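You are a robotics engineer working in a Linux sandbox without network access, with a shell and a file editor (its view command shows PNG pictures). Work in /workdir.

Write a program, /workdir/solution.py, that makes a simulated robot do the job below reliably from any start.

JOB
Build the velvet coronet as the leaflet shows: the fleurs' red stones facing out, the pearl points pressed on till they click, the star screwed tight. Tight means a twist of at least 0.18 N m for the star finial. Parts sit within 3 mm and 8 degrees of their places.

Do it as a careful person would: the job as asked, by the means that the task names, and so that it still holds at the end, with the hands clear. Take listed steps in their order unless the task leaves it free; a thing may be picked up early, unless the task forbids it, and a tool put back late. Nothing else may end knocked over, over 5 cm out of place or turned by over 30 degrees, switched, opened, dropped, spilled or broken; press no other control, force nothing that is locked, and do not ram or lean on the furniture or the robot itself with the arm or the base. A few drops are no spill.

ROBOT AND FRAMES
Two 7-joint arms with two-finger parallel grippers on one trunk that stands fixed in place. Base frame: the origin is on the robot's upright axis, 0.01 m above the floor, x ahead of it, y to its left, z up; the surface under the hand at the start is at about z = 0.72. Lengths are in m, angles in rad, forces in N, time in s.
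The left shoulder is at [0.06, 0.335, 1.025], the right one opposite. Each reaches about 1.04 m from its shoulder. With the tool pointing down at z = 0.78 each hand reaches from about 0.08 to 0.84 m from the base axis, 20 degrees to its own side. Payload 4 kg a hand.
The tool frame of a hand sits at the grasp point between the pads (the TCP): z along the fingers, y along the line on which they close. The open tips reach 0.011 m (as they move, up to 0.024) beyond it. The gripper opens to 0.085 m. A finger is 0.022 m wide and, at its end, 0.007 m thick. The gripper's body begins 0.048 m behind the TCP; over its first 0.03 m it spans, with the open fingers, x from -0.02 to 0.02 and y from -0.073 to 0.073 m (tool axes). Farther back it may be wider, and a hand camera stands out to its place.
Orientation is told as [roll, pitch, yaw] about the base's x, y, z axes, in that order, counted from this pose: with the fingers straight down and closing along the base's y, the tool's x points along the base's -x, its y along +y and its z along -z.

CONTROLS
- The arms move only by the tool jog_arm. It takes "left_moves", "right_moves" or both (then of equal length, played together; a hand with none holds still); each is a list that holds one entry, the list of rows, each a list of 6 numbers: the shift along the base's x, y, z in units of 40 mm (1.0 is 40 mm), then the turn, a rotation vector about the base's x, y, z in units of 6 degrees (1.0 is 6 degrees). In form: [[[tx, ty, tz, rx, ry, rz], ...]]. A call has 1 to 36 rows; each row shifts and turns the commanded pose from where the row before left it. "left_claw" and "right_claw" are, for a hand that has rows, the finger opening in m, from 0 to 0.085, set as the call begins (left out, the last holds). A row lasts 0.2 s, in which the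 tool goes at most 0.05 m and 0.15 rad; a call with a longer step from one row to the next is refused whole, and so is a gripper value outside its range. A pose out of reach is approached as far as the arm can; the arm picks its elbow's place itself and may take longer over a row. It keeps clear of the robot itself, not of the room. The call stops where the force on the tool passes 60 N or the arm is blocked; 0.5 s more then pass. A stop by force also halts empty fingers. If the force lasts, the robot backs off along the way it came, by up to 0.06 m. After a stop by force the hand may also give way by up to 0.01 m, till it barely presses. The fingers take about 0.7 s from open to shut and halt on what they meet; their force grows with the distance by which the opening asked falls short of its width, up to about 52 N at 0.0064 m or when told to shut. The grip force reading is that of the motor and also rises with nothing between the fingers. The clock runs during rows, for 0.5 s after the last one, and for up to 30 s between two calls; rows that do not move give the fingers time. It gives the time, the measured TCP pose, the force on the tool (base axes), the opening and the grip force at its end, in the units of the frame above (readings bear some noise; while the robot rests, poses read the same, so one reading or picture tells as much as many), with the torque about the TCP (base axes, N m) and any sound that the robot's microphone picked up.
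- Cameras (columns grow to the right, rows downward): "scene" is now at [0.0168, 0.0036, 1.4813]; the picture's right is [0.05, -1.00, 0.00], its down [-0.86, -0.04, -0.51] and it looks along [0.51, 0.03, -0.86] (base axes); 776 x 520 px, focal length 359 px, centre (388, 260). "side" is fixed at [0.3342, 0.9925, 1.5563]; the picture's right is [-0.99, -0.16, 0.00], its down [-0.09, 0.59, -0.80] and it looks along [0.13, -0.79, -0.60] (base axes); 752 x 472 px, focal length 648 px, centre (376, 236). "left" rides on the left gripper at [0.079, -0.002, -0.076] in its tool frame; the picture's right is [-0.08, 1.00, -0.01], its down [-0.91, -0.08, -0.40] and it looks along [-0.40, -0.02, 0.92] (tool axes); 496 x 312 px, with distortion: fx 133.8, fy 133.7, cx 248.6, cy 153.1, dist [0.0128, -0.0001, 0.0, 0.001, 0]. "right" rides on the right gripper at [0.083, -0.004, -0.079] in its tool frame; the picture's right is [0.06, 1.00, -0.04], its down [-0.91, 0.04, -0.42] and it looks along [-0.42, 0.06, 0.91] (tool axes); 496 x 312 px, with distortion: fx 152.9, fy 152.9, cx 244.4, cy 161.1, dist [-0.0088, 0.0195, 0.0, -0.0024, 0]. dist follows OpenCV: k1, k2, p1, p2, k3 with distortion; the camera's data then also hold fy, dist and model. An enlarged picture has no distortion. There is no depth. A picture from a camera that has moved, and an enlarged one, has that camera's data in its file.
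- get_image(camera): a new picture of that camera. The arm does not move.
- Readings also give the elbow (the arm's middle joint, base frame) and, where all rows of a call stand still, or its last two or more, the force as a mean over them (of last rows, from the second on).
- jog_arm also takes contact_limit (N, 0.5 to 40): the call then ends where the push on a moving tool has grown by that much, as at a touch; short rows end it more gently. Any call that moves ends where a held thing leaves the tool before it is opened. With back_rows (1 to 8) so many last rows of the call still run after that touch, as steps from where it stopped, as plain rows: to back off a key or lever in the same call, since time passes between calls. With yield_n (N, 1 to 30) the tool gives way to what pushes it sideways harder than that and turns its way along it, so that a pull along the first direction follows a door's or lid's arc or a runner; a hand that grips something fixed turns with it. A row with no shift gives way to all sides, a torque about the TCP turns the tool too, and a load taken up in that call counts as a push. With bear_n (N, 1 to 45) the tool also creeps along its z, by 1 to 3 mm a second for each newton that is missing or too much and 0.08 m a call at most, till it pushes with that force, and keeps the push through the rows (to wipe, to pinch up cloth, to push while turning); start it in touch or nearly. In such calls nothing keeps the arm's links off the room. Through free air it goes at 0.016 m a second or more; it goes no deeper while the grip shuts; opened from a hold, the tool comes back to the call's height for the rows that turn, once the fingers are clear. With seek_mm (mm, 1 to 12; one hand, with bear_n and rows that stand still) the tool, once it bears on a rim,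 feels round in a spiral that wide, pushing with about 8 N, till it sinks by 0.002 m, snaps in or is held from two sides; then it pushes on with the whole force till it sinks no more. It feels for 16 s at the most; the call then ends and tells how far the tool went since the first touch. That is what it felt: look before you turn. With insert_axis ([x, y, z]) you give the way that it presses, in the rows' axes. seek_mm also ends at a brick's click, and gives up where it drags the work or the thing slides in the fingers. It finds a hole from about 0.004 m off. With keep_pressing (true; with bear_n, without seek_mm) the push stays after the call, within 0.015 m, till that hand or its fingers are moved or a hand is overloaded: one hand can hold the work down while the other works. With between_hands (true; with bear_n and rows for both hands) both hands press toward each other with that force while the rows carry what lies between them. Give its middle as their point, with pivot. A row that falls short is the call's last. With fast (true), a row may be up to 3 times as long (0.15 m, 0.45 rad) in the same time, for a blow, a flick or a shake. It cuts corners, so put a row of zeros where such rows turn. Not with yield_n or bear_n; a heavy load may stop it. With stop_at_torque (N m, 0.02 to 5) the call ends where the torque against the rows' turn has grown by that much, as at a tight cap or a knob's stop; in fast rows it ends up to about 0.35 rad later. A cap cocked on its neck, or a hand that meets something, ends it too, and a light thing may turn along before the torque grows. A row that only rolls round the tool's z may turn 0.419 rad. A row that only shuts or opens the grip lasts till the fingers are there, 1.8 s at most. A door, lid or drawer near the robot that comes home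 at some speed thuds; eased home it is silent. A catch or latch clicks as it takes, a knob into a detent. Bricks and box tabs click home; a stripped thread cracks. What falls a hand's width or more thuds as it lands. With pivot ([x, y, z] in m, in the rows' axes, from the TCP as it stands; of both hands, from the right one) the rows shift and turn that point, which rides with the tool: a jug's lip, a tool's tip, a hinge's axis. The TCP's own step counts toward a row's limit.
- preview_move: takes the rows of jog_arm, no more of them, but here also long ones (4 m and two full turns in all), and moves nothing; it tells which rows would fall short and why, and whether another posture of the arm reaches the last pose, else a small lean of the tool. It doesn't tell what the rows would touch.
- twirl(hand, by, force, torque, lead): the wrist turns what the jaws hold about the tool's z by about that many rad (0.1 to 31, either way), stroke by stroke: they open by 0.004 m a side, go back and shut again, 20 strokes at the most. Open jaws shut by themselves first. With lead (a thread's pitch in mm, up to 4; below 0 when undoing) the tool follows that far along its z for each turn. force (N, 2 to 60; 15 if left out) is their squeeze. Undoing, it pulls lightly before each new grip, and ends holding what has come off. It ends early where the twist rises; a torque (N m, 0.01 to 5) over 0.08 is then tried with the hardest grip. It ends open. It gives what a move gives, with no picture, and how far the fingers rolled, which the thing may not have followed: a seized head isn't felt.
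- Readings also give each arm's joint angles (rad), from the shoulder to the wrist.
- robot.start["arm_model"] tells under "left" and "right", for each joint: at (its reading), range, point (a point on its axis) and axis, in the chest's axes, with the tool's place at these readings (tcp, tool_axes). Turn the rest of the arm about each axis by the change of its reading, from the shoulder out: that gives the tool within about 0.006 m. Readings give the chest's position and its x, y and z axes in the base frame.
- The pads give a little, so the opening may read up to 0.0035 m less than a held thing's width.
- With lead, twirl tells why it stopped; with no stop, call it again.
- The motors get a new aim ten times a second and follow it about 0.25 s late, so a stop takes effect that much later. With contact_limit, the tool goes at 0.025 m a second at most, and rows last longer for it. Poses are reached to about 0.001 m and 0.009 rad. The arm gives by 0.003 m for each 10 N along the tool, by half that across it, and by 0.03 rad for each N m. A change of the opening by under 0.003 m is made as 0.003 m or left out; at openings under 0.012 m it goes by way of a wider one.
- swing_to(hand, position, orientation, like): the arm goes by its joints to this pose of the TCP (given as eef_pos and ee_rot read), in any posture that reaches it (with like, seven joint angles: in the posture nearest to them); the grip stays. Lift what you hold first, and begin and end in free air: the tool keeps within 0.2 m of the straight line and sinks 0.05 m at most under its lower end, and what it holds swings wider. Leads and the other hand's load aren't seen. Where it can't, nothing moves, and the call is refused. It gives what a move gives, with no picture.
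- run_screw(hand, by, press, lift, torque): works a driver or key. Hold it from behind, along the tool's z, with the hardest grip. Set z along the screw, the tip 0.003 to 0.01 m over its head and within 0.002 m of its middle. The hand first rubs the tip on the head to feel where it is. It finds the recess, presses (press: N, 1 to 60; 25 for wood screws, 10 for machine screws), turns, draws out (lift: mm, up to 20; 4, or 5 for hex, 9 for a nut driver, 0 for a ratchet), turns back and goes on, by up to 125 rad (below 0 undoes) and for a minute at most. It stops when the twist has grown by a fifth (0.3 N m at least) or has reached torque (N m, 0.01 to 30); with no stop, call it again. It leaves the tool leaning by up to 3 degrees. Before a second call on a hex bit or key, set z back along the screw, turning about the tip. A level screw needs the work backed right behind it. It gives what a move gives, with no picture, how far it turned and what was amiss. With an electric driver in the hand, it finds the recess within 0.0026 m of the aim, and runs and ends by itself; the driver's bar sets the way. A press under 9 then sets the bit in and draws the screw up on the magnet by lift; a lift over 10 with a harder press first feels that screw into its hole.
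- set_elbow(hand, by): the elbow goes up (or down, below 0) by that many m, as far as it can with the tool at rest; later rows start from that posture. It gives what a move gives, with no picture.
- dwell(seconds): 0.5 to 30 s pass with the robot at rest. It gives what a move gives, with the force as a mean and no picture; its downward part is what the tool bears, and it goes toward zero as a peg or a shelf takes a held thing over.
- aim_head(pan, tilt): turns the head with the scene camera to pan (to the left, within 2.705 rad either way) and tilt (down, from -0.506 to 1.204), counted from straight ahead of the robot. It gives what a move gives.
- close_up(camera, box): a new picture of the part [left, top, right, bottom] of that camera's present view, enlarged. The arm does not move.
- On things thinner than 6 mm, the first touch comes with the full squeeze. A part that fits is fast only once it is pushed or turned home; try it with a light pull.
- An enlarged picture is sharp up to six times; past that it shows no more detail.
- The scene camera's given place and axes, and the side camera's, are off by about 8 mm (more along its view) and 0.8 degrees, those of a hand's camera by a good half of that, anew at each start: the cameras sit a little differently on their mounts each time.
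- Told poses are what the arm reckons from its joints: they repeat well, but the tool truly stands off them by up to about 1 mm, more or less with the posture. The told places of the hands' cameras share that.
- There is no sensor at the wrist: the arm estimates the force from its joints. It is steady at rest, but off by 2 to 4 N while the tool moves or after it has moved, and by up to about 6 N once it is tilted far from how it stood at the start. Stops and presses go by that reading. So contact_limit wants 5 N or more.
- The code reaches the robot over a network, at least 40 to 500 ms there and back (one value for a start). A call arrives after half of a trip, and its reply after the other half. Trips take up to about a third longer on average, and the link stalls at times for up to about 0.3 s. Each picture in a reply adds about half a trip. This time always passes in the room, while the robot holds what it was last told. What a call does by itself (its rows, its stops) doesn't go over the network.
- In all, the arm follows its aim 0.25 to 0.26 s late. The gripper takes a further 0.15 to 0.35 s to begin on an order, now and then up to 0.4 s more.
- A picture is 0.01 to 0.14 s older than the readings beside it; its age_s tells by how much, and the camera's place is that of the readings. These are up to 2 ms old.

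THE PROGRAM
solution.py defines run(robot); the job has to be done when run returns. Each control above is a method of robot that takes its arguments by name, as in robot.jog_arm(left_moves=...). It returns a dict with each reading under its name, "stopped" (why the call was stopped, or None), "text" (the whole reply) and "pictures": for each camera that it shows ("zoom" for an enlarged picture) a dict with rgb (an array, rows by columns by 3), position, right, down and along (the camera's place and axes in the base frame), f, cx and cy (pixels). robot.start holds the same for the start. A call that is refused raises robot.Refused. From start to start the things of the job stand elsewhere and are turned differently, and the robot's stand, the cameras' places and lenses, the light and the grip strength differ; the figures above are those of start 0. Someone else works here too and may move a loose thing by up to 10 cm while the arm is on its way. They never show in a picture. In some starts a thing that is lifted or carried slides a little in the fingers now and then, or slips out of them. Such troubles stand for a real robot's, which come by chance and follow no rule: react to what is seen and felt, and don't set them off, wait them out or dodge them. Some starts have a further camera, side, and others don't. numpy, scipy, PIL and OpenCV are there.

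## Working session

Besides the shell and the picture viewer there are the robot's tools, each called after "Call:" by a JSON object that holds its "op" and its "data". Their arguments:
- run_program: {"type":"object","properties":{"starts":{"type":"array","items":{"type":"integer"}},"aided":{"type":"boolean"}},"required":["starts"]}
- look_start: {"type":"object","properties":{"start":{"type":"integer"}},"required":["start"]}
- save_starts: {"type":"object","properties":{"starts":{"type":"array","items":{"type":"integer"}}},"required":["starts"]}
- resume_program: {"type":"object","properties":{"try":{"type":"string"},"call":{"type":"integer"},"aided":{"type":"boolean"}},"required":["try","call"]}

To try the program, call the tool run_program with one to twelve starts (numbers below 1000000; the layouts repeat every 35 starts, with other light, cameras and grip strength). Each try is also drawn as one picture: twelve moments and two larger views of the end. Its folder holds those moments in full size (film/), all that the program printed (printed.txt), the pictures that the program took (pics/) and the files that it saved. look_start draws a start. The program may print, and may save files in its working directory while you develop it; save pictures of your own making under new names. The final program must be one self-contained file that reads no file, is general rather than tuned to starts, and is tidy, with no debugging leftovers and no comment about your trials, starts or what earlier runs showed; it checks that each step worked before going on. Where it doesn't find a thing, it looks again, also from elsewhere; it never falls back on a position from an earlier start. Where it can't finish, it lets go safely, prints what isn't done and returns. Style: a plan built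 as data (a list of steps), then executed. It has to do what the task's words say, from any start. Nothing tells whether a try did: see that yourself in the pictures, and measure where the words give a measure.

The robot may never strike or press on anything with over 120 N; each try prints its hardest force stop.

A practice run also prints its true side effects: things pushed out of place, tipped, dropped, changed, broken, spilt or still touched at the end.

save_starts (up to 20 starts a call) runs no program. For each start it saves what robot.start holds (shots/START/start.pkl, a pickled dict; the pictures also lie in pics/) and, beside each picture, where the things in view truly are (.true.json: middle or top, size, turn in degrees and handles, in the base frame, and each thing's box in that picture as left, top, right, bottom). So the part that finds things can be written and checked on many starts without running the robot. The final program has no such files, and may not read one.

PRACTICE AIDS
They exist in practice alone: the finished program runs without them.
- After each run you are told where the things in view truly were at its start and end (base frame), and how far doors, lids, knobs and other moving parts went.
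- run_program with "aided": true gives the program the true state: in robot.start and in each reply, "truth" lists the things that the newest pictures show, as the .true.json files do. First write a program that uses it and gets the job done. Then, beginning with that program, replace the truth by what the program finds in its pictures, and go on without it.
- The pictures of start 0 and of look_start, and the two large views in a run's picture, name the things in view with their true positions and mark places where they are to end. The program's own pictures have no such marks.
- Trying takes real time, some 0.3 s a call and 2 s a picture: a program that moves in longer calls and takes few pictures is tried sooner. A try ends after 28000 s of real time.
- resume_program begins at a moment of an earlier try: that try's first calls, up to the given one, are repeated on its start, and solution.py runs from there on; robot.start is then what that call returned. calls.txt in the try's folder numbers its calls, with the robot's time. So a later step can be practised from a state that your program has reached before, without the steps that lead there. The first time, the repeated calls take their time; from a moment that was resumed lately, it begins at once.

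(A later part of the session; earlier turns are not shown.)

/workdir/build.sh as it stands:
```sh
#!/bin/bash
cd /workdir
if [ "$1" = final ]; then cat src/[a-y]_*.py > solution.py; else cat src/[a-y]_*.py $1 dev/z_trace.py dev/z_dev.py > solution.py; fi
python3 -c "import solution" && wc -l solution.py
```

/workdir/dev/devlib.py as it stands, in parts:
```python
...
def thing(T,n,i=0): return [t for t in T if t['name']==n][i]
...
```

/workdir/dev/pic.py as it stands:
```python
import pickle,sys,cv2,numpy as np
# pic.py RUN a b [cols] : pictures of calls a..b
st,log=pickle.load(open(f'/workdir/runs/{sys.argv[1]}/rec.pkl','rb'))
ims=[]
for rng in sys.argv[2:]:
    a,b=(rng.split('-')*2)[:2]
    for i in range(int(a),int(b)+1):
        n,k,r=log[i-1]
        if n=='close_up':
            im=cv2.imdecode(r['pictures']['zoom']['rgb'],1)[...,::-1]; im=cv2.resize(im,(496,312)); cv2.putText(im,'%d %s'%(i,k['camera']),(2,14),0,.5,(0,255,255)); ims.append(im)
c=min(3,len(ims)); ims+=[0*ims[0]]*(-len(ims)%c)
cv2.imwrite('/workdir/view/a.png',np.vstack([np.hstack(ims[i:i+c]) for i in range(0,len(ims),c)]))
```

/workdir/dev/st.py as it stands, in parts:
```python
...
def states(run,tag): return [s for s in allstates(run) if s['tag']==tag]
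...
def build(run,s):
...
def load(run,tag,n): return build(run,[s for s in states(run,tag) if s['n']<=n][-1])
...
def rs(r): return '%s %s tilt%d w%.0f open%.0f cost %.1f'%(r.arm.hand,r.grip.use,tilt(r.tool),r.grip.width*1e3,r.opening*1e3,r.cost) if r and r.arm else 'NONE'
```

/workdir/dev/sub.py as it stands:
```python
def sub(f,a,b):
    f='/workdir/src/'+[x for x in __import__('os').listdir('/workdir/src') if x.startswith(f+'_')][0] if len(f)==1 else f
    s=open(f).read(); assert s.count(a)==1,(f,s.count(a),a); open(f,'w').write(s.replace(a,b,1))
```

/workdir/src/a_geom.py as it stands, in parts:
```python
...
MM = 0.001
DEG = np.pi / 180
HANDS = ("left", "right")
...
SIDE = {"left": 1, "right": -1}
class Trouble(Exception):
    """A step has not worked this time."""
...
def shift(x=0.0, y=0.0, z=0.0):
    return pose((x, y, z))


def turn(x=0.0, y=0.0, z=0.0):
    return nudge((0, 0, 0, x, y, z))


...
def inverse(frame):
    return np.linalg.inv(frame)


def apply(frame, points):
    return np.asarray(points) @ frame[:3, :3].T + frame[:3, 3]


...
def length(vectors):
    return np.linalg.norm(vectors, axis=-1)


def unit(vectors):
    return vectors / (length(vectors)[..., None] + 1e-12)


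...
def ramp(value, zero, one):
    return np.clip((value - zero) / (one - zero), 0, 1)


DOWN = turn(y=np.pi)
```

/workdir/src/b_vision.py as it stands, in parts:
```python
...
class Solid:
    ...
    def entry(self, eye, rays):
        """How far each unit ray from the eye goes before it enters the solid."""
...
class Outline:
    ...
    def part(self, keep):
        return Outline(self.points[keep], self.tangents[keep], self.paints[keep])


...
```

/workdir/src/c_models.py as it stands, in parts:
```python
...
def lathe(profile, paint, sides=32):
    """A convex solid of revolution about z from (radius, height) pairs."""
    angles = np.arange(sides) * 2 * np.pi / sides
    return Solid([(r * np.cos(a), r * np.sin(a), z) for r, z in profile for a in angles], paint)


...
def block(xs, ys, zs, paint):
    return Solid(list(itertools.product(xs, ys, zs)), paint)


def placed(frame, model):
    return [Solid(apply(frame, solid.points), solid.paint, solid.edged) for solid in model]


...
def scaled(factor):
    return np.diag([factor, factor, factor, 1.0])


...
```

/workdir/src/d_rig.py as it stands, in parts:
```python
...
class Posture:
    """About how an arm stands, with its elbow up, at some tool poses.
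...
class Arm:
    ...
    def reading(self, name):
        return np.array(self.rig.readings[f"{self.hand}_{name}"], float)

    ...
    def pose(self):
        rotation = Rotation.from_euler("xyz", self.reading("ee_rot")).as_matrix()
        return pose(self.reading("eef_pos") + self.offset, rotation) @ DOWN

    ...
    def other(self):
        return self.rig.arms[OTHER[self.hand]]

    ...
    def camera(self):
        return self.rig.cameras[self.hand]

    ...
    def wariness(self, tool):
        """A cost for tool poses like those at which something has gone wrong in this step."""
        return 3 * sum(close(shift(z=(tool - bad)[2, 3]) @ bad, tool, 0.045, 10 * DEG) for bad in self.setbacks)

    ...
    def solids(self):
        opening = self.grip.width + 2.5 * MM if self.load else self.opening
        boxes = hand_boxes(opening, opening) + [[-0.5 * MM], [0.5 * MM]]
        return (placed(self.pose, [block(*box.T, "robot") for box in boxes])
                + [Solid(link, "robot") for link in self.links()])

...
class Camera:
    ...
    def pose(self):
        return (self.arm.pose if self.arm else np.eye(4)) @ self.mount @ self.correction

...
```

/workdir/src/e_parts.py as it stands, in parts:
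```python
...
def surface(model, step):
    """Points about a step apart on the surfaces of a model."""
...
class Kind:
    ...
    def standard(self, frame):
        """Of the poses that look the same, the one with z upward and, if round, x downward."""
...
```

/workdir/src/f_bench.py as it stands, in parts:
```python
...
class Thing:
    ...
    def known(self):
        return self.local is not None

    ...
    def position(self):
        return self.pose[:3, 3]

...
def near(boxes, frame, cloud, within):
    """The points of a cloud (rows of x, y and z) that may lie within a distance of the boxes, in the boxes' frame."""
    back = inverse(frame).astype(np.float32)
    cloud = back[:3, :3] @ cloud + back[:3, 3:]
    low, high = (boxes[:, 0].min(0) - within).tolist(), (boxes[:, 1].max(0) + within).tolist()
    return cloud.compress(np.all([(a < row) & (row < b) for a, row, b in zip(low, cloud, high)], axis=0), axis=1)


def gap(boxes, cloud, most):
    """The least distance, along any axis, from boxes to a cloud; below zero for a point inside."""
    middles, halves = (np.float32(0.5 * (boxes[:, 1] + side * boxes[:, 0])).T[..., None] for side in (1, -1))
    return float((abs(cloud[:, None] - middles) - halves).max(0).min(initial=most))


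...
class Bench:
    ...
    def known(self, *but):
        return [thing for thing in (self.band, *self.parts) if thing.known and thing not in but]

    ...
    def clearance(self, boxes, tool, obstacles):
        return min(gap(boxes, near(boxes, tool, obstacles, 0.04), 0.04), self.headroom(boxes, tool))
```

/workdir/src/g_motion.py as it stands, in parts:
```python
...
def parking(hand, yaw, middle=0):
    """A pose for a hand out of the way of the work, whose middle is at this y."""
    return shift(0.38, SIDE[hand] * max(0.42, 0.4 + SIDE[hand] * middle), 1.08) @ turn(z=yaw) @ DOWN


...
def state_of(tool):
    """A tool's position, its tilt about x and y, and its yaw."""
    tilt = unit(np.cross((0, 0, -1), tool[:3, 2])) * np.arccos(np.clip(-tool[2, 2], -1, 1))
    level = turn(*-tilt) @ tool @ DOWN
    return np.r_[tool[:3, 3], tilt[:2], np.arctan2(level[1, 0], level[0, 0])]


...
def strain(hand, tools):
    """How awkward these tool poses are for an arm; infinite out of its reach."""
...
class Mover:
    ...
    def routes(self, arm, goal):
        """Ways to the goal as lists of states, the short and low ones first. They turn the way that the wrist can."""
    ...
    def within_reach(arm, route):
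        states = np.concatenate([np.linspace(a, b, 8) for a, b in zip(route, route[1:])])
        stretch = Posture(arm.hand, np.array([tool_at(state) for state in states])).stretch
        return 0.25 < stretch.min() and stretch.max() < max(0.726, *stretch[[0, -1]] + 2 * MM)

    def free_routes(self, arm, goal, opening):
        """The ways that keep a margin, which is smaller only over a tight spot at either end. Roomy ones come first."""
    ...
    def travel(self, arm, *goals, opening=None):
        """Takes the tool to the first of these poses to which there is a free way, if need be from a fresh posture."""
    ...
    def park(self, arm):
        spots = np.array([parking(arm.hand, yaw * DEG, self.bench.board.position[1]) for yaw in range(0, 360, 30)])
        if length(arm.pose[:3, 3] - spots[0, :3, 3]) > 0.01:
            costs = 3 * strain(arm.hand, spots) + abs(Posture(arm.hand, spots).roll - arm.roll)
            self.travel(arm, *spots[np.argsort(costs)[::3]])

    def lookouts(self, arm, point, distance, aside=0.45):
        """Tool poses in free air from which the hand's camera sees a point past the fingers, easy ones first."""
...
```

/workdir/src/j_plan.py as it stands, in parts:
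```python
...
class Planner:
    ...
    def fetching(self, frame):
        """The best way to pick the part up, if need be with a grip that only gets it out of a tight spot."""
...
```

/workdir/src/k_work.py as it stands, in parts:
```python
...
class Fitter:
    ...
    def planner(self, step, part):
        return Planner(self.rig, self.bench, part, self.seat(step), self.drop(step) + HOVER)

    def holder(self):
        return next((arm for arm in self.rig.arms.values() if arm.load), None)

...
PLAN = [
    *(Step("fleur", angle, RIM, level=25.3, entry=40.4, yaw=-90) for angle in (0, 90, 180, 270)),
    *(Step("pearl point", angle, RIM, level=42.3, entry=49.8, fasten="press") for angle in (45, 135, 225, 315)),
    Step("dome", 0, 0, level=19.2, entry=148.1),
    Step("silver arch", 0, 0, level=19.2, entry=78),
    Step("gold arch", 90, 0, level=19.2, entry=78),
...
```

```bash
cd /workdir/dev && export OMP_NUM_THREADS=1 && python3 - <<'EOF'
from st import *
run='027_start35'
S=[s for s in states(run,'travel') if s['n']>=530]
for s in S[:3]: print(s['n'],s['hand'],len(s['goals']))
F,s=build(run,[s for s in S if s['n']==536][0]); M=F.mover; arm=F.rig.arms[s['hand']]; goal=s['goals'][0]
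opening=arm.opening
boxes, obstacles = M.boxes(arm, opening), M.obstacles(arm); B=inverse(M.bench.board.pose)
print('call',s['n'],arm.hand,'from',state_of(arm.aim),'to',state_of(goal),'clear',[round(M.bench.clearance(boxes,t,obstacles),4) for t in (arm.aim,goal)],'open',arm.opening,opening)
print('board',state_of(B@arm.aim),state_of(B@goal))
print('table',(B@M.bench.table)[:3,3])
for T in (arm.aim,goal): print({k:round(float(v),3) for k,v in vars(Posture(arm.hand,T)).items()})
print('joints',arm.reading('joint angles'))
R=M.routes(arm,goal); print(len(R),'reach',sum(M.within_reach(arm,r) for r in R),'free',len(list(M.free_routes(arm,goal,opening))))
for T0 in (arm.aim,goal):
  for dz in range(0,240,15):
    T=shift(z=dz*MM)@T0; c=near(boxes,T,obstacles,.04); g=[gap(b[None],c,.04) for b in boxes]; print(dz,'%.1f'%(min(g)*1e3),np.argmin(g),'%.3f'%Posture(arm.hand,T).stretch,end=' | ')
  print()
print(arm.other.pose[:3,3])
EOF
```

```text
530 left 1
536 left 1
536 left 1
call 536 left from [ 0.474 -0.332  0.78  -0.104 -0.452 -0.538] to [ 0.526  0.274  0.823 -0.609  0.351  1.047] clear [0.0131, 0.04] open 0.02 0.02
board [ 0.382  0.073  0.051  0.463 -0.015  1.225] [-0.223  0.008  0.094 -0.228 -0.665  2.811]
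table [ 0.399  0.11  -0.008]
{'stretch': 0.691, 'bend': 0.97, 'swing': 0.449, 'sure': 1.0, 'roll': 2.314, 'twist': 2.763}
{'stretch': 0.579, 'bend': 1.383, 'swing': -0.513, 'sure': 1.0, 'roll': 2.538, 'twist': 2.025}
joints [ 1.054  1.253 -0.349  0.689  0.817  1.052  2.196]
134 reach 92 free 0
0 13.1 17 0.691 | 15 13.4 16 0.692 | 30 7.0 16 0.693 | 45 0.9 16 0.694 | 60 -5.3 16 0.696 | 75 -11.6 16 0.698 | 90 -16.2 16 0.701 | 105 -16.6 16 0.704 | 120 -18.4 16 0.707 | 135 -19.2 16 0.710 | 150 -20.7 16 0.714 | 165 -21.0 16 0.718 | 180 -22.9 16 0.722 | 195 -22.7 16 0.727 | 210 -23.2 16 0.731 | 225 -21.2 16 0.736 | 
0 40.0 0 0.579 | 15 40.0 0 0.580 | 30 40.0 0 0.582 | 45 40.0 0 0.584 | 60 40.0 0 0.586 | 75 40.0 0 0.588 | 90 40.0 0 0.591 | 105 40.0 0 0.595 | 120 40.0 0 0.598 | 135 40.0 0 0.602 | 150 40.0 0 0.607 | 165 40.0 0 0.612 | 180 40.0 0 0.617 | 195 40.0 0 0.622 | 210 40.0 0 0.628 | 225 40.0 0 0.634 | 
[ 0.38 -0.42  1.08]
```

View /workdir/runs/027_start35/film.png

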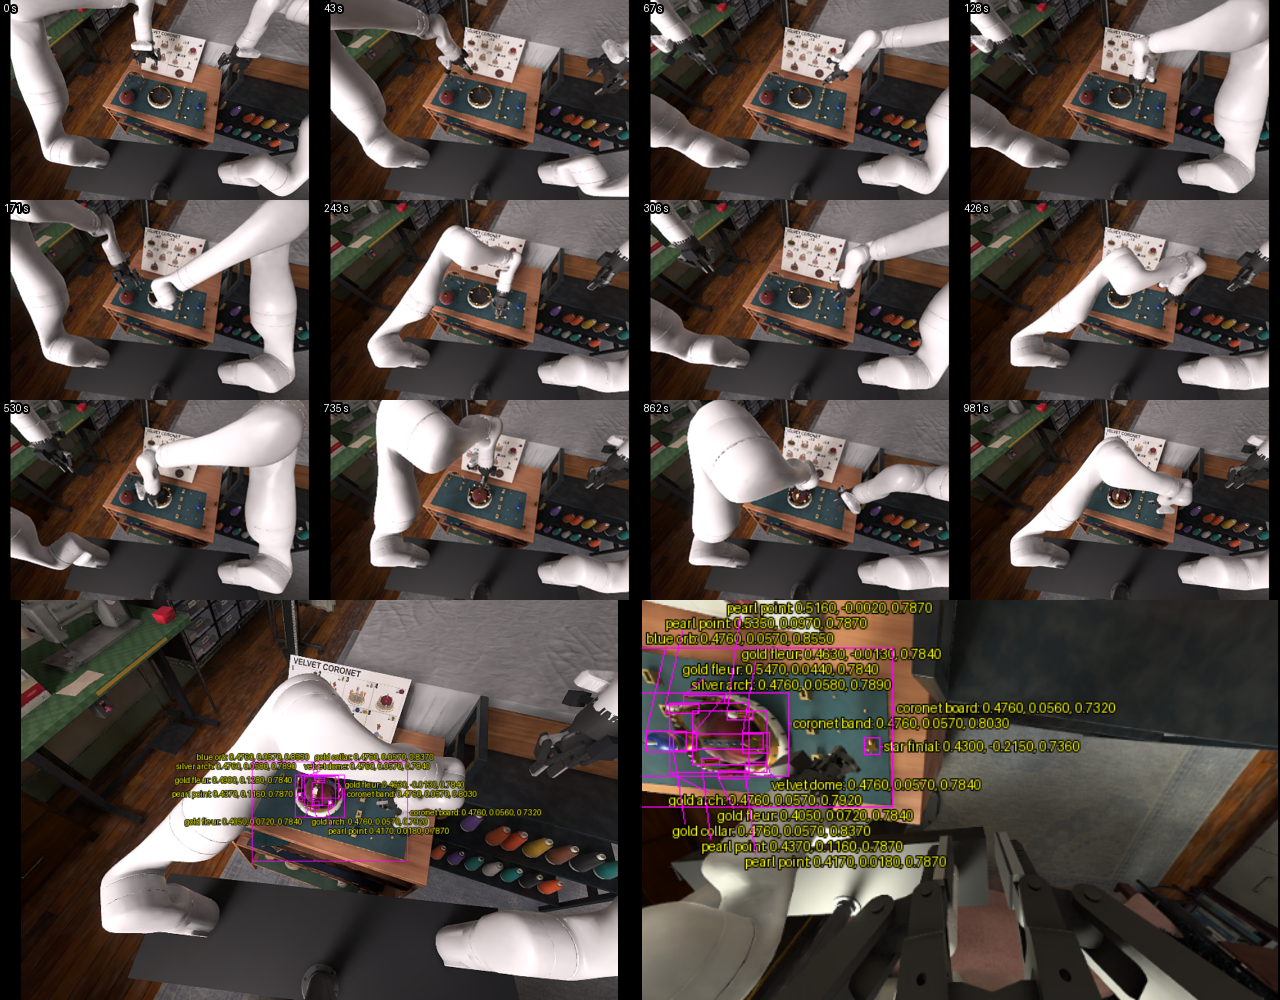

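```bash
cd /workdir && cat src/h_setup.py; cat mont.py | head -20; ls shots/0 shots/0/pics
```

```text
# ---------------------------------------------------------------- getting one's bearings

def fit_pose(model, views, frame, doubt, reach, spacing=3.0, axes=np.eye(4)):
    """The pose near frame at which the model best fits the views, and that fit. The doubt is along these axes."""
    def posed(six):
        return moved(frame, along(axes, six))

    terms = [(model, view, lambda six, to_camera=inverse(view.pose): to_camera @ posed(six)) for view in views]
    result = fit(terms, doubt, reach, spacing=spacing)
    return posed(result.values), result


def upright(across, up, yaw):
    """The doubt in the pose of a thing that stands level."""
    return across, across, up, 1e-4, 1e-4, yaw


def find_band(kind, view, near, reach, heights=(0,), yaws=(0,), cell=1.5 * MM):
    """The band's pose within reach of a pose, and the score of its fit."""
    chart = Chart(view, near, [-reach - 0.25] * 2, [reach + 0.25] * 2, cell)
    guesses = [shift(z=height) @ turn(z=yaw) for height in heights for yaw in yaws]
    found = [chart.slide(outline(kind.model, apply(inverse(guess), chart.eye), 4 * MM), guess, reach)[0]
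             for guess in guesses]
    doubt = upright(0.005, np.ptp(heights) + 1e-4, 0.1)
    frame, result = fit_pose(kind.model, [view], max(found, key=first)[1], doubt, 4 * cell)
    return frame, result.score


def find_board(kind, view, band):
    """The pose of the board on which the band stands."""
    chart = Chart(view, pose(band[:3, 3]), (-0.6, -0.6), (0.6, 0.6), 4 * MM)
    guesses = [turn(z=yaw * DEG) for yaw in np.arange(-180, 0, 1.5)]
    found = [chart.slide(outline(kind.model, apply(inverse(guess), chart.eye), 0.01), guess, 0.12)[0]
             for guess in guesses]
    frame, result = fit_pose(kind.model, [view], max(found, key=first)[1],
                             upright(0.01, 0.01, 0.05), 0.012, spacing=10)
    return frame, result.score


def find_leaflet(view, board):
    kind = Kind("leaflet", leaflet_model(), 1, centred=False, grain=8)
    chart = Chart(view, board, (-0.8, -0.1), (0.8, 1.3), 6 * MM)
    guesses = [shift(x, 0.2, -BOARD_THICKNESS * MM) @ turn(z=yaw * DEG)
               for x in np.arange(-0.2, 0.21, 0.02) for yaw in range(-20, 21, 2)]
    found = [chart.slide(kind.outline(apply(inverse(guess), chart.eye)), guess, 0.06)[0] for guess in guesses]
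    return Thing(kind, fit_pose(kind.model, [view], max(found, key=first)[1],
                                upright(0.02, 1e-4, 0.05), 0.02, spacing=10)[0])


def find_table(camera, board):
    model = placed(scaled(MM), table_model())
    view = camera.look(apply(board, list(itertools.product((0.3, 0.5), (-0.05, 0.46), (0, 0.24)))))
    chart = Chart(view, board, (0.1, -0.1), (1.2, 1.2), 3 * MM)
    guesses = [shift(0.39, 0.12, -BOARD_THICKNESS * MM) @ turn(z=yaw * DEG) for yaw in range(-8, 9)]
    found = [chart.slide(outline(model, apply(inverse(guess), chart.eye), 0.012), guess, 0.07)[0] for guess in guesses]
    return fit_pose(model, [view], max(found, key=first)[1], upright(0.02, 1e-4, 0.05), 0.012, spacing=5)[0]


def survey_points(board):
    return apply(board, list(itertools.product((-0.43, 0.43), (-0.21, 0.24), (-0.01, 0.09))))


def furnish(rig, bench, view):
    bench.furnish(find_leaflet(view, bench.board.pose), find_table(rig.cameras["scene"], bench.board.pose))


def first_sight(rig):
    """The bench as the head's camera alone shows it, looking further round if need be."""
    blank = Bench(shift(0.55, 0.05, 0.738), np.eye(4), 1.025)
    for head in (None, (0, 1.0), (0.5, 1.0), (-0.5, 1.0)):
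        if head:
            rig.call("aim_head", pan=head[0], tilt=head[1])
            rig.cameras["scene"] = Camera(rig, "scene", rig.call("get_image", camera="scene")["pictures"]["scene"])
        view = rig.cameras["scene"].look(list(itertools.product((0.25, 1.0), (-0.45, 0.55), (0.73,))))
        band, score = find_band(blank.band.kind, view, blank.band.pose, 0.3, (-0.03, 0, 0.03),
                                np.arange(6) * 15 * DEG, 2 * MM)
        board, board_score = find_board(blank.board.kind, view, band)
        if score > 0.2 and board_score > 0.15:
            band[:3, :3] = board[:3, :3]
            for frame in (band, board):
                frame[:3, 3] = view.on_level(view.project(frame[:3, 3]), blank.band.position[2])
            bench = Bench(band, board, blank.size)
            furnish(rig, bench, view)
            return bench
    raise Trouble("the band is nowhere to be seen")


def band_sightings(rig, bench, arm):
    """Views of the band from tool poses that differ as much as they can, each with the band's pose in it."""
    mover = Mover(rig, bench)
    spots = mover.lookouts(arm, apply(bench.band.pose, (0, 0, 0.04)), 0.26)
    marks = [apply(inverse(spot), bench.band.position) for spot in spots]
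    traits = np.array([np.r_[spot[:3, 0], 2 * spot[:3, 2], 5 * spot[:3, 3], 5 * mark] for spot, mark in zip(spots, marks)])
    chosen = [0][:len(spots)]
    while len(chosen) < min(6, len(spots)):
        chosen.append(length(traits[:, None] - traits[chosen]).min(1).argmax())
    sightings = []
    for spot in sorted((spots[index] for index in chosen), key=lambda tool: -Posture(arm.hand, tool).roll):
        try:
            mover.travel(arm, spot, opening=WIDE_OPEN)
        except Trouble:
            continue
        view = arm.camera.look(apply(bench.band.pose, disc(0.1, 0.01, 0.04, "band").points))
        band, score = find_band(bench.band.kind, view, bench.band.pose, 0.12, np.arange(-0.024, 0.03, 0.012))
        if score > 0.25:
            sightings.append((arm.hand, view, band))
            bench.band.put(shift(*(band - bench.band.pose)[:2, 3]) @ bench.band.pose)
    mover.park(arm)
    return sightings


def calibrate(rig, rough, sightings):
    """Fits the cameras' mounts, the arms' offsets and the band's pose and size to all the sightings."""
    model, names = rough.band.kind.model, list(rig.cameras)
    doubt = np.r_[upright(0.03, 0.015, 0.05), 0.04, [0.5 * MM] * 3, ([0.008] * 3 + [0.015] * 3) * 3]

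    def correction(values, name):
        return nudge(values[10 + 6 * names.index(name):])

    def offset(values, name):
        return values[7:10] * SIDE.get(name, 0)

    def place(name, view):
        return lambda values: (inverse(pose(offset(values, name)) @ view.told @ correction(values, name))
                               @ moved(rough.band.pose, values) @ scaled(1 + values[6]))

    def misses(values):
        marks = lathe([(0.07, 0.04)], "band", 4).points
        return np.concatenate([values / doubt] + [
            (view.pixels(apply(place(name, view)(values), marks)) - view.project(apply(band, marks))).ravel()
            for name, view, band in sightings])

    start = least_squares(misses, 0 * doubt, x_scale=doubt, loss="soft_l1", f_scale=2).x
    result = fit([(model, view, place(name, view)) for name, view, _ in sightings], doubt, 2 * MM, start)
    if result.score < 0.25:
        raise Trouble("the cameras do not agree on the band")
    for name, camera in rig.cameras.items():
        camera.correction = correction(result.values, name)
    for hand, arm in rig.arms.items():
        arm.correct(offset(result.values, hand))
    return moved(rough.band.pose, result.values), rough.size * (1 + result.values[6])


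def take_bearings(rig, names):
    """Finds the band, board and furniture, and trues up the cameras. Gives the bench and a view of it all."""
    for arm in rig.arms.values():
        swing_aside(arm)
    rough = first_sight(rig)
    before = rough.band.position
    sightings = [sighting for arm in rig.arms.values() for sighting in band_sightings(rig, rough, arm)]
    if any(sum(name == hand for name, _, _ in sightings) < 4 for hand in HANDS):
        raise Trouble("the hands' cameras have not seen the band well enough")
    overview = rig.cameras["scene"].look(survey_points(rough.board.pose), (3, 2))
    band = find_band(rough.band.kind, overview, rough.band.pose, 0.06, (-0.03, 0, 0.03))[0]
    if length(overview.on_level(overview.project(band[:3, 3]), before[2]) - before) > 3 * MM:
        raise Trouble("the band has moved")
    band, size = calibrate(rig, rough, [*sightings, ("scene", overview, band)])
    rig.cameras["scene"].corrected(overview)
    bench = Bench(band, rough.board.pose, size, names)
    board = find_board(bench.board.kind, overview, band)[0]
    board[:3, 3] = overview.on_level(overview.project(board[:3, 3]), band[2, 3])
    bench.board.put(board)
    furnish(rig, bench, overview)
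    return bench, overview
import cv2,numpy as np,sys
def mont(ims,cols,out,scale=1):
    ims=[cv2.imread(i) if isinstance(i,str) else i for i in ims]
    if scale!=1: ims=[cv2.resize(i,None,fx=scale,fy=scale,interpolation=cv2.INTER_AREA if scale<1 else cv2.INTER_CUBIC) for i in ims]
    h=max(i.shape[0] for i in ims);w=max(i.shape[1] for i in ims)
    rows=(len(ims)+cols-1)//cols
    M=np.zeros((rows*h,cols*w,3),np.uint8)
    for k,i in enumerate(ims):
        if i.ndim==2: i=cv2.cvtColor(i,cv2.COLOR_GRAY2BGR)
        M[k//cols*h:k//cols*h+i.shape[0],k%cols*w:k%cols*w+i.shape[1]]=i
    cv2.imwrite(out,M)
if __name__=='__main__':
    mont(sys.argv[3:],int(sys.argv[1]),'/workdir/view/a.png',float(sys.argv[2]))
shots/0:
pics
start.pkl

shots/0/pics:
000_left.json
000_left.png
000_left.true.json
000_right.json
000_right.png
000_right.true.json
000_scene.json
000_scene.png
000_scene.true.json
000_side.json
000_side.png
000_side.true.json
```

```bash
cd /workdir && python3 mont.py 5 0.42 $(for i in $(seq 0 19); do echo shots/$i/pics/000_scene.png; done)
```

```text
(no output)
```

View /workdir/view/a.png

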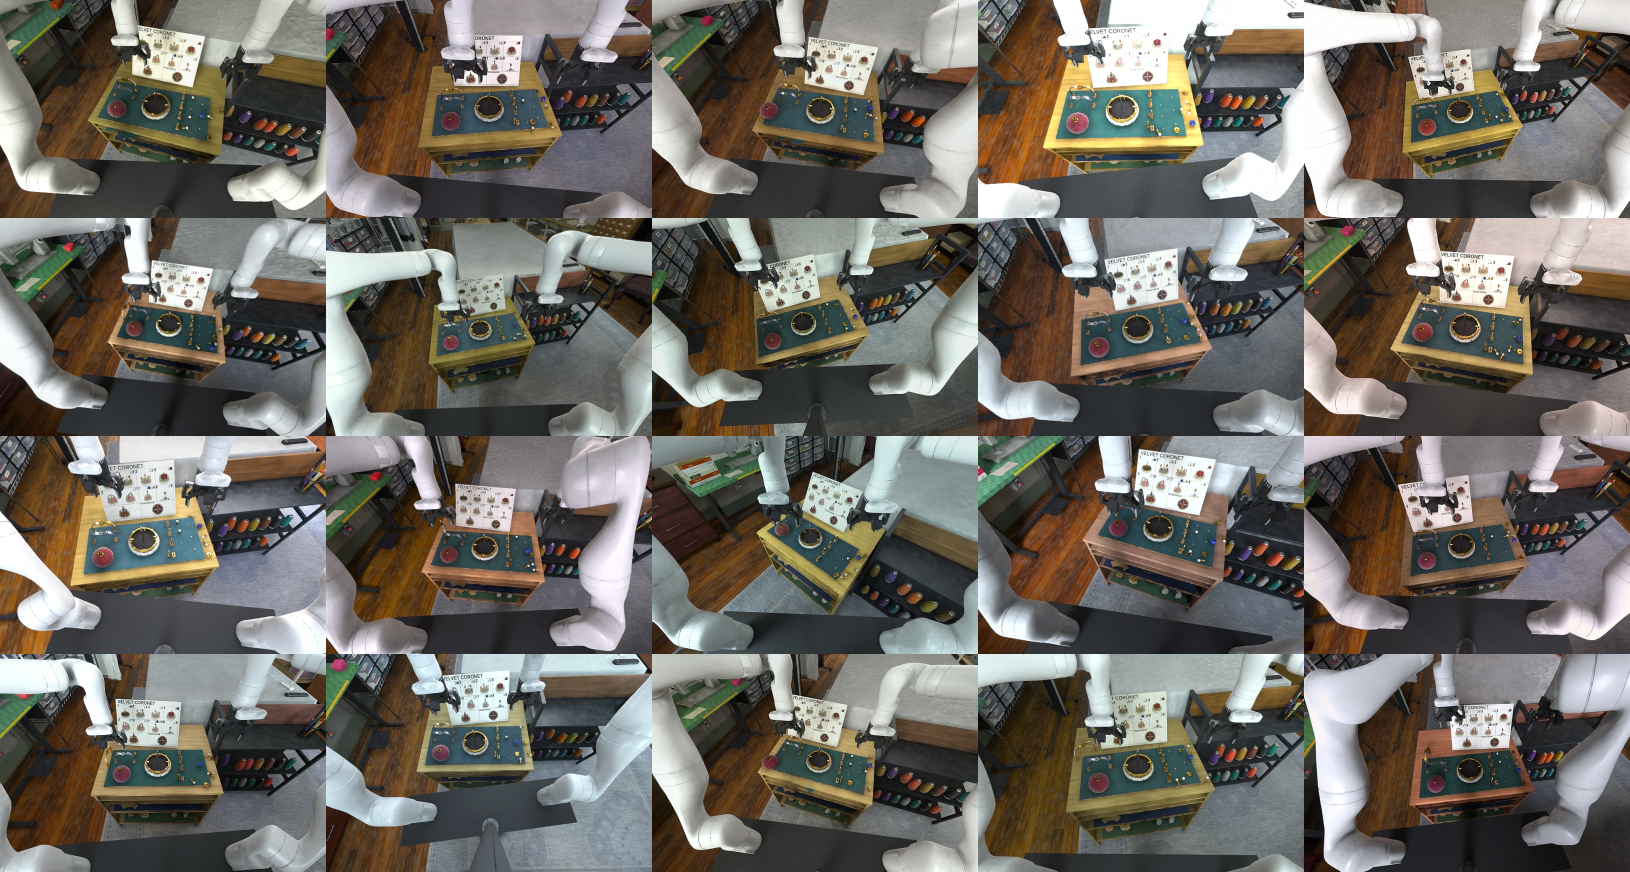

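```bash
cd /workdir && python3 dev/pic.py 027_start43 429-440
```

```text
(no output)
```

View /workdir/view/a.png

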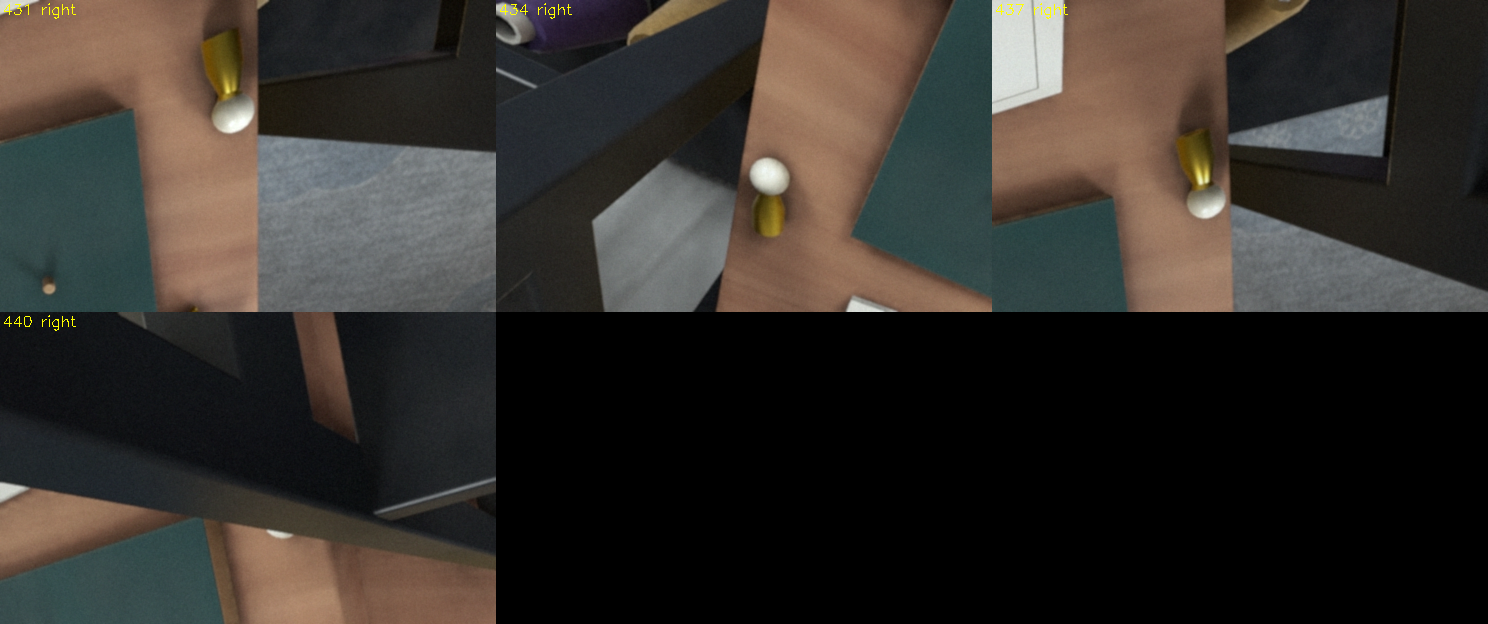

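```bash
cd /workdir && sed -n 1,150p src/b_vision.py; grep -n "def table_model" -A14 src/c_models.py; grep -n "def leaflet_model" -A10 src/c_models.py; grep -n "def ball" -A5 src/c_models.py;  grep -n "def disc" -A4 src/c_models.py
```

```text
# ---------------------------------------------------------------- solids and outlines

class Solid:
    """A convex piece of a model, which is a list of these. One that is not edged only hides others."""

    def __init__(self, points, paint, edged=True):
        self.points = np.asarray(points, float)
        self.paint = paint
        self.edged = edged
        self.centre = (self.points.min(0) + self.points.max(0)) / 2
        self.radius = length(self.points - self.centre).max()

    @cached_property
    def planes(self):
        return np.unique(ConvexHull(self.points).equations.round(7), axis=0)

    def entry(self, eye, rays):
        """How far each unit ray from the eye goes before it enters the solid."""
        result = np.full(len(rays), np.inf)
        towards = self.centre - eye
        near = np.flatnonzero(towards @ towards - (rays @ towards) ** 2 < self.radius ** 2)
        if len(near):
            slope = rays[near] @ self.planes[:, :3].T + 1e-12
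            depth = -(self.planes[:, :3] @ eye + self.planes[:, 3]) / slope
            enter = np.where(slope < 0, depth, -np.inf).max(1)
            leave = np.where(slope > 0, depth, np.inf).min(1)
            result[near] = np.where((enter < leave) & (enter > 0), enter, np.inf)
        return result

    def rim(self, eye, step):
        """Even steps round the silhouette: the two corners of each and the share between them."""
        rays = self.points - eye
        ahead = unit(self.centre - eye)
        right = unit(np.cross(ahead, (0.36, 0.48, 0.8)))
        flat = rays @ np.c_[right, np.cross(ahead, right)] / (rays @ ahead)[:, None]
        flat *= length(self.centre - eye) / step
        first = cv2.convexHull(flat.astype(np.float32), returnPoints=False)[:, 0]
        second = np.roll(first, -1)
        sides = length(flat[second] - flat[first]) + 1e-9
        ends = np.cumsum(sides)
        count = max(int(ends[-1]), 6)
        along = (np.arange(count) + 0.5) * ends[-1] / count
        side = np.searchsorted(ends, along)
        return first[side], second[side], 1 - (ends[side] - along) / sides[side]


@dataclass
class Outline:
    """Points on the visible edges of a model, with their directions and the paint inside."""
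    points: np.ndarray
    tangents: np.ndarray
    paints: np.ndarray

    def part(self, keep):
        return Outline(self.points[keep], self.tangents[keep], self.paints[keep])


def outline(model, eye, step):
    """The edges between different paints, seen from an eye in the model's frame."""
    points, tangents, owners = [], [], []
    for index, solid in enumerate(model):
        if not solid.edged:
            continue
        first, second, share = solid.rim(eye, step)
        side = solid.points[second] - solid.points[first]
        points.append(solid.points[first] + side * share[:, None])
        tangents.append(unit(side))
        owners.append(np.full(len(share), index))
    points, tangents, owners = map(np.concatenate, (points, tangents, owners))
    paints = np.array([solid.paint for solid in model])[owners]
    beside = points + 0.15 * MM * unit(np.cross(tangents, points - eye))
    rays, depth = unit(beside - eye), length(beside - eye)
    seen = np.ones(len(points), bool)
    for index, solid in enumerate(model):
        test = np.flatnonzero(seen & (owners != index))
        limit = np.where(paints[test] == solid.paint, np.inf, depth[test])
        seen[test] = solid.entry(eye, rays[test]) >= limit
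    return Outline(points, tangents, paints).part(seen)


# ---------------------------------------------------------------- pictures

def goldenness(rgb):
    r, g, b = np.moveaxis(rgb + 6, -1, 0)
    return np.maximum(ramp(np.minimum(r, 1.3 * g) / b, 1.05, 1.6), 0.6 * ramp(np.minimum(r, g), 235, 255))


def likeness(paint, colours):
    """How well a view's colours match a paint, from 0 to 1."""
    r, g, b = np.moveaxis(colours[..., :3] + 6, -1, 0)
    low, high = np.minimum(np.minimum(r, g), b), np.maximum(np.maximum(r, g), b)
    if paint == "gold":
        return colours[..., 3]
    if paint in ("white", "fur"):
        return ramp(low / high, 0.55, 0.72) * ramp(low, 50, 100)
    if paint == "steel":
        return ramp(low / high, 0.5, 0.75)
    if paint == "blue":
        return ramp(b / np.maximum(r, g), 1.25, 1.6)
    if paint == "red":
        return ramp(r / g, 1.7, 2.4) * ramp(b / g, 0.45, 0.7)
    if paint == "bare":
        return 1 - likeness("red", colours)
    if paint == "velvet":
        return ramp(r / g, 1.0, 1.3) * ramp(b / g, 0.7, 0.85)
    if paint == "wood":
        return ramp(r / b, 1.1, 1.3)
    if paint == "felt":
        return ramp(np.minimum(g, 1.15 * b) / r, 1.1, 1.25) * ramp(b / g, 1.6, 1.4)
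    return np.ones(r.shape, np.float32)


def contrast(change, level):
    """Strength of a colour change; a change of hue counts more than one of shade."""
    relative = change / (level + 0.5 * level.mean(-1, keepdims=True) + 20)
    return 2 * relative - relative.mean(-1, keepdims=True)


def hue_change(tones):
    return length(tones - 0.8 * tones.mean(-1, keepdims=True))


def pieced(pictures):
    """Joins enlarged pictures that a camera took from one place, and evens out their exposure."""
    zooms = np.array([[pictures[0]["f"] / picture["f"]] for picture in pictures])
    middles = zooms * [(picture["cx"], picture["cy"]) for picture in pictures]
    middle, shape = middles.max(0), pictures[0]["rgb"].shape[:2]
    size = tuple(int(side) for side in (middle - middles + zooms * shape[::-1]).max(0))
    weight = np.outer(*(np.minimum(np.arange(1, side + 1), np.arange(side, 0, -1)) for side in shape))[..., None]
    total = np.zeros((*size[::-1], 4), np.float32)
    for picture, zoom, own in zip(pictures, zooms, middles):
        piece = cv2.warpAffine(np.dstack([picture["rgb"] * weight, weight]).astype(np.float32),
                               np.c_[zoom * np.eye(2), middle - own + (zoom - 1) / 2], size)
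        seam = (total[..., 3] > 0.5) & (piece[..., 3] > 0.5)
        if seam.any():
            before, now = (np.mean(sums[seam, :3] / sums[seam, 3:], 0) + 1 for sums in (total, piece))
            piece[..., :3] *= before / now
        total += piece
    return {**pictures[0], "rgb": total[..., :3] / (total[..., 3:] + 1e-6), "cx": middle[0], "cy": middle[1]}


class View:
    """A picture with its camera's pose, and the solids (in the base frame) that may hide things.

    Its colours have four channels: red, green, blue and goldenness.
    """

    def __init__(self, picture, blinds=()):
103:def table_model():
104-    """The table's top, from the middle of its right edge, and the side of the rack that stands next to it."""
105-    return [block((-TABLE[0], 0), (-TABLE[1], TABLE[1]), (-0.3, 0), "wood"),
106-            *(block((19, 42), (y, y + 23), (0, 230), "steel") for y in (1.5, 262)),
107-            *(block((19, 42), (1.5, 285), (z - 23, z), "steel") for z in (80, 230))]
108-
109-
110-def fleur_model():
111-    lobe = [(5.57, 34.9), (10.68, 39.88), (15.86, 39.31), (19.25, 33.15), (17.7, 25.68), (12.94, 23.07), (4.47, 26.8),
112-            (3, 31)]
113-    stone = [lathe([(6.6, 1.9), (6.2, 3.4)], "gold", 12), lathe([(5.27, 3.4), (5.27, 4), (3, 6)], "red", 12)]
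114-    return [plate(both_sides([(0, 59.37), (6.28, 51.84), (8.33, 44.2), (6, 35), (4.5, 27)]), 1.9, "gold"),
115-            plate(both_sides([(4.7, 18), (4.7, 33)]), 1.9, "gold"),
116-            plate(both_sides([(9.1, 14.4), (9.1, 18), (4.7, 20.8)]), 1.9, "gold"),
117-            plate(both_sides([(6.2, 0), (6.2, 14.7)]), 1.6, "gold"),
99:def leaflet_model():
100-    return [Solid([(x, y + back, z) for x in (-210, 210) for y, z in ((0, 0), (186, 265)) for back in (0, 2)], "white")]
101-
102-
103-def table_model():
104-    """The table's top, from the middle of its right edge, and the side of the rack that stands next to it."""
105-    return [block((-TABLE[0], 0), (-TABLE[1], TABLE[1]), (-0.3, 0), "wood"),
106-            *(block((19, 42), (y, y + 23), (0, 230), "steel") for y in (1.5, 262)),
107-            *(block((19, 42), (1.5, 285), (z - 23, z), "steel") for z in (80, 230))]
108-
109-
23:def ball(radius, height, paint, sides=24):
24-    angles = np.linspace(-1.45, 1.45, sides // 2)
25-    return lathe(zip(radius * np.cos(angles), height + radius * np.sin(angles)), paint, sides)
26-
27-
28-def block(xs, ys, zs, paint):
19:def disc(radius, bottom, top, paint):
20-    return lathe([(radius, bottom), (radius, top)], paint)
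21-
22-
23-def ball(radius, height, paint, sides=24):
```

```bash
cd /workdir && grep -n "def shows" -A12 src/b_vision.py; grep -n "def placed" -A4 src/*.py; grep -n "def lathe" -A5 src/c_models.py; grep -n "parking(" src/*.py dev/x_*.py
```

```text
204:    def shows(self, points):
205-        pixels = self.project(points)
206-        seen = np.all((pixels > 2) & (pixels < self.size - 3), axis=1)
207-        eye = self.pose[:3, 3]
208-        rays, depth = unit(points - eye), length(points - eye)
209-        for solid in self.blinds:
210-            seen &= solid.entry(eye, rays) > depth
211-        return seen
212-
213-
214-class Edges:
215-    """The edges that a picture shows along the normals of a model's outline."""
216-
src/c_models.py:32:def placed(frame, model):
src/c_models.py-33-    return [Solid(apply(frame, solid.points), solid.paint, solid.edged) for solid in model]
src/c_models.py-34-
src/c_models.py-35-
src/c_models.py-36-def plain(model):
13:def lathe(profile, paint, sides=32):
14-    """A convex solid of revolution about z from (radius, height) pairs."""
15-    angles = np.arange(sides) * 2 * np.pi / sides
16-    return Solid([(r * np.cos(a), r * np.sin(a), z) for r, z in profile for a in angles], paint)
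17-
18-
src/g_motion.py:8:def parking(hand, yaw, middle=0):
src/g_motion.py:16:    spot = parking(arm.hand, yaw)[:3, 3]
src/g_motion.py:147:        spots = np.array([parking(arm.hand, yaw * DEG, self.bench.board.position[1]) for yaw in range(0, 360, 30)])
```

```bash
cd /workdir/dev && cat > e30.py <<'EOF'
from sub import sub
sub('b', '''        seen = np.all((pixels > 2) & (pixels < self.size - 3), axis=1)
        eye = self.pose[:3, 3]
        rays, depth = unit(points - eye), length(points - eye)
        for solid in self.blinds:
            seen &= solid.entry(eye, rays) > depth
        return seen
''', '''        return np.all((pixels > 2) & (pixels < self.size - 3), axis=1) & ~hidden(points, self.pose[:3, 3], self.blinds)
''')
sub('b', '''@dataclass
class Outline:''', '''def hidden(points, eye, solids):
    """For each point, whether one of the solids lies between it and the eye."""
    rays, depth = unit(points - eye), length(points - eye)
    return np.min([depth, *(solid.entry(eye, rays) for solid in solids)], 0) < depth


@dataclass
class Outline:''')
sub('f', '''        self.leaflet, self.table, self.furniture = None, None, np.zeros((0, 3))
''', '''        self.leaflet, self.table, self.rack, self.furniture = None, None, [], np.zeros((0, 3))
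''')
sub('f', '''        self.leaflet, self.table = leaflet, table
        rack = block((13, 48), (-5, 290), (-20, 236), "steel")
        self.furniture = np.r_[apply(table, surface([rack], 6) * MM),
''', '''        side, rack = (placed(table @ scaled(MM), [block((13, end), (-5, 290), (-20, 236), "steel")]) for end in (48, 450))
        self.leaflet, self.table, self.rack = leaflet, table, rack
        self.furniture = np.r_[surface(side, 6 * MM), surface(rack, 18 * MM),
''')
sub('g', '''def parking(hand, yaw, middle=0):
    """A pose for a hand out of the way of the work, whose middle is at this y."""
    return shift(0.38, SIDE[hand] * max(0.42, 0.4 + SIDE[hand] * middle), 1.08) @ turn(z=yaw) @ DOWN
''', '''def parking(hand, yaw):
    """A pose for a hand out of the way of the work."""
    return shift(0.36, 0.55 * SIDE[hand], 1.08) @ turn(z=yaw) @ DOWN
''')
sub('g', '''parking(arm.hand, yaw * DEG, self.bench.board.position[1])''', '''parking(arm.hand, yaw * DEG)''')
sub('g', '''        routes = [[start, end]]
''', '''        usual, slanting = [[start, end]], []
''')
sub('g', '''            routes.append([start, up, over, end])
            routes += [[start, up, np.r_[x, y, height, 0, 0, start[5]], np.r_[x, y, height, 0, 0, end[5]], over, end]
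                       for x, y, _ in hubs]
        return sorted(routes, key=lambda route: length(np.diff(route, axis=0)[:, :3]).sum() + 0.01 * len(route))
''', '''            usual.append([start, up, over, end])
            for x, y, _ in hubs:
                turning = [np.r_[x, y, height, 0, 0, state[5]] for state in (start, end)]
                usual.append([start, up, *turning, over, end])
                slanting += [[start, *turning, over, end], [start, up, *turning, end]]
        return sorted(usual, key=extent) + sorted(slanting, key=extent)
''')
sub('g', '''def path_along(route):''', '''def extent(route):
    return length(np.diff(route, axis=0)[:, :3]).sum() + 0.01 * len(route)


def path_along(route):''')
sub('g', '''            hidden = np.min([solid.entry(eye, unit(marks - eye)) for solid in blinds], 0) < length(marks - eye)
''', '')
sub('g', '''            return (strain(arm.hand, tool) + arm.wariness(tool) + 8 * hidden.mean() + 6 * length(eye - part.position)
                    + 5 * ramp(abs(unit(eye - part.position) @ holder.pose[:3, 1]), 0.75, 0)
                    + 6 * ramp(SIDE[arm.hand] * wrists[1], 0.2, 0))
''', '''            return (strain(arm.hand, tool) + arm.wariness(tool) + 8 * hidden(marks, eye, blinds).mean()
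                    + 6 * length(eye - part.position) + 6 * ramp(SIDE[arm.hand] * wrists[1], 0.2, 0)
                    + 5 * ramp(abs(unit(eye - part.position) @ holder.pose[:3, 1]), 0.75, 0))
''')
sub('i', '''        view.blinds = view.blinds + placed(self.bench.board.pose, self.bench.stands.model)
        view.blinds += [solid for other in self.bench.known(thing) for solid in other.solids()]
''', '''        view.blinds = view.blinds + placed(self.bench.board.pose, self.bench.stands.model) + self.bench.blinds(thing)
''')
sub('g', '''holder.solids() + [solid for thing in self.bench.known(part, self.bench.band) for solid in thing.solids()]''', '''holder.solids() + self.bench.blinds(part, self.bench.band)''')
sub('f', '''    def obstacles(self, *but):''', '''    def blinds(self, *but):
        """The solids that may stand in a camera's way."""
        return self.rack + [solid for thing in self.known(*but) for solid in thing.solids()]

    def obstacles(self, *but):''')
sub('k', '''        self.mover.park(arm.other)
        spots = np.array([spot for more in (0.12, 0.16, 0.22) for spot in self.mover.lookouts(arm, point, radius + more)])
        if not len(spots):
            raise Trouble(f"the {arm.hand} hand cannot get a view there")
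        rays, rolls = (spots @ arm.camera.mount)[:, :3, 3] - point, Posture(arm.hand, spots).roll
        costs = strain(arm.hand, spots) + 25 * length(rays) + [arm.wariness(spot) for spot in spots]
        one = np.argmin(costs + 0.2 * abs(rolls - arm.roll))
        two = np.argmin(costs + 0.2 * abs(rolls - rolls[one]) - 5 * np.minimum(length(unit(rays) - unit(rays[one])), 0.8))
        views = []
        for index in (one, two):
            self.mover.travel(arm, spots[index])
''', '''        self.mover.park(arm.other)
        views = []
        for spot in self.mover.two_lookouts(arm, point, radius):
            self.mover.travel(arm, spot)
''')
sub('g', '''    def watch(self, holder):''', '''    def two_lookouts(self, arm, point, radius):
        """Two easy tool poses from which the camera has a free view of a point, from different sides."""
        spots = np.array([spot for more in (0.12, 0.16, 0.22) for spot in self.lookouts(arm, point, radius + more)])
        if not len(spots):
            raise Trouble(f"the {arm.hand} hand cannot get a view there")
        eyes, rolls = (spots @ arm.camera.mount)[:, :3, 3], Posture(arm.hand, spots).roll
        blinds = self.bench.blinds(*(thing for thing in self.bench.known() if length((thing.position - point)[:2]) < 0.03))
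        shade = np.mean([hidden(eyes, point + mark, blinds) for mark in lathe([(0.012, 0)], "air", 6).points], 0)
        costs = strain(arm.hand, spots) + 25 * length(eyes - point) + 8 * shade + [arm.wariness(spot) for spot in spots]
        one = np.argmin(costs + 0.2 * abs(rolls - arm.roll))
        spread = length(unit(eyes - point) - unit(eyes[one] - point))
        return spots[one], spots[np.argmin(costs + 0.2 * abs(rolls - rolls[one]) - 5 * np.minimum(spread, 0.8))]

    def watch(self, holder):''')
sub('k', '''        if not part.known:
            raise Trouble(f"the {part.kind.name} is not where''', '''        if not part.known:
            arm.setbacks += [view.told @ inverse(arm.camera.mount) for view in views]
            raise Trouble(f"the {part.kind.name} is not where''')
EOF
python3 e30.py; cd ..; ./build.sh; cd dev; export OMP_NUM_THREADS=1; cat > t1.py <<'EOF'
from st import *
import time
run='027_start35'
F,s=build(run,[s for s in states(run,'travel') if s['n']==536][0]); M=F.mover; arm=F.rig.arms[s['hand']]; goal=s['goals'][0]
t=time.time(); R=list(M.free_routes(arm,goal,arm.opening)); print(len(R),time.time()-t,len(F.bench.furniture))
run='027_start43'
F,s=load(run,'inspect',440); p=F.bench.parts[s['part']]; B=inverse(F.bench.board.pose)
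print(apply(B,p.position),(B@F.bench.table)[:3,3])
for arm in F.rig.arms.values():
    t=time.time()
    try: print(arm.hand,[apply(B,(T@arm.camera.mount)[:3,3]) for T in F.mover.two_lookouts(arm,p.position,p.kind.radius+.035)],time.time()-t)
    except Trouble as e: print(e)
t=time.time(); r=F.planner(PLAN[7],p).fetching(p.kind.standard(p.pose)); print(rs(r),time.time()-t)
for h in HANDS: print([round(float(strain(h,parking(h,y*DEG))),1) for y in range(0,360,30)], vars(Posture(h,parking(h,SIDE[h]*np.pi/2))))
EOF
python3 t1.py
```

```text
2466 solution.py
97 5.769181966781616 10714
[ 0.36   0.147 -0.001] [ 0.375  0.116 -0.008]
left [array([0.278, 0.018, 0.148]), array([0.208, 0.135, 0.148])] 1.590919017791748
right [array([0.28 , 0.187, 0.193]), array([0.357, 0.032, 0.247])] 0.15500354766845703
right shift tilt20 w35 open49 cost 12.3 3.5732271671295166
[0.7, inf, 1.2, 0.0, 0.0, 0.0, 0.0, 0.0, 0.0, 0.0, 0.0, 0.0] {'stretch': np.float64(0.520826506621927), 'bend': np.float64(1.40553069058279), 'swing': np.float64(1.0012029990523007e-16), 'sure': np.True_, 'roll': array(2.204), 'twist': np.float64(2.20354516179708)}
[0.7, 0.0, 0.0, 0.0, 0.0, 0.0, 0.0, 0.0, 0.0, 0.0, 1.2, inf] {'stretch': np.float64(0.520826506621927), 'bend': np.float64(1.40553069058279), 'swing': np.float64(1.0012029990523007e-16), 'sure': np.True_, 'roll': array(2.204), 'twist': np.float64(2.20354516179708)}
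```

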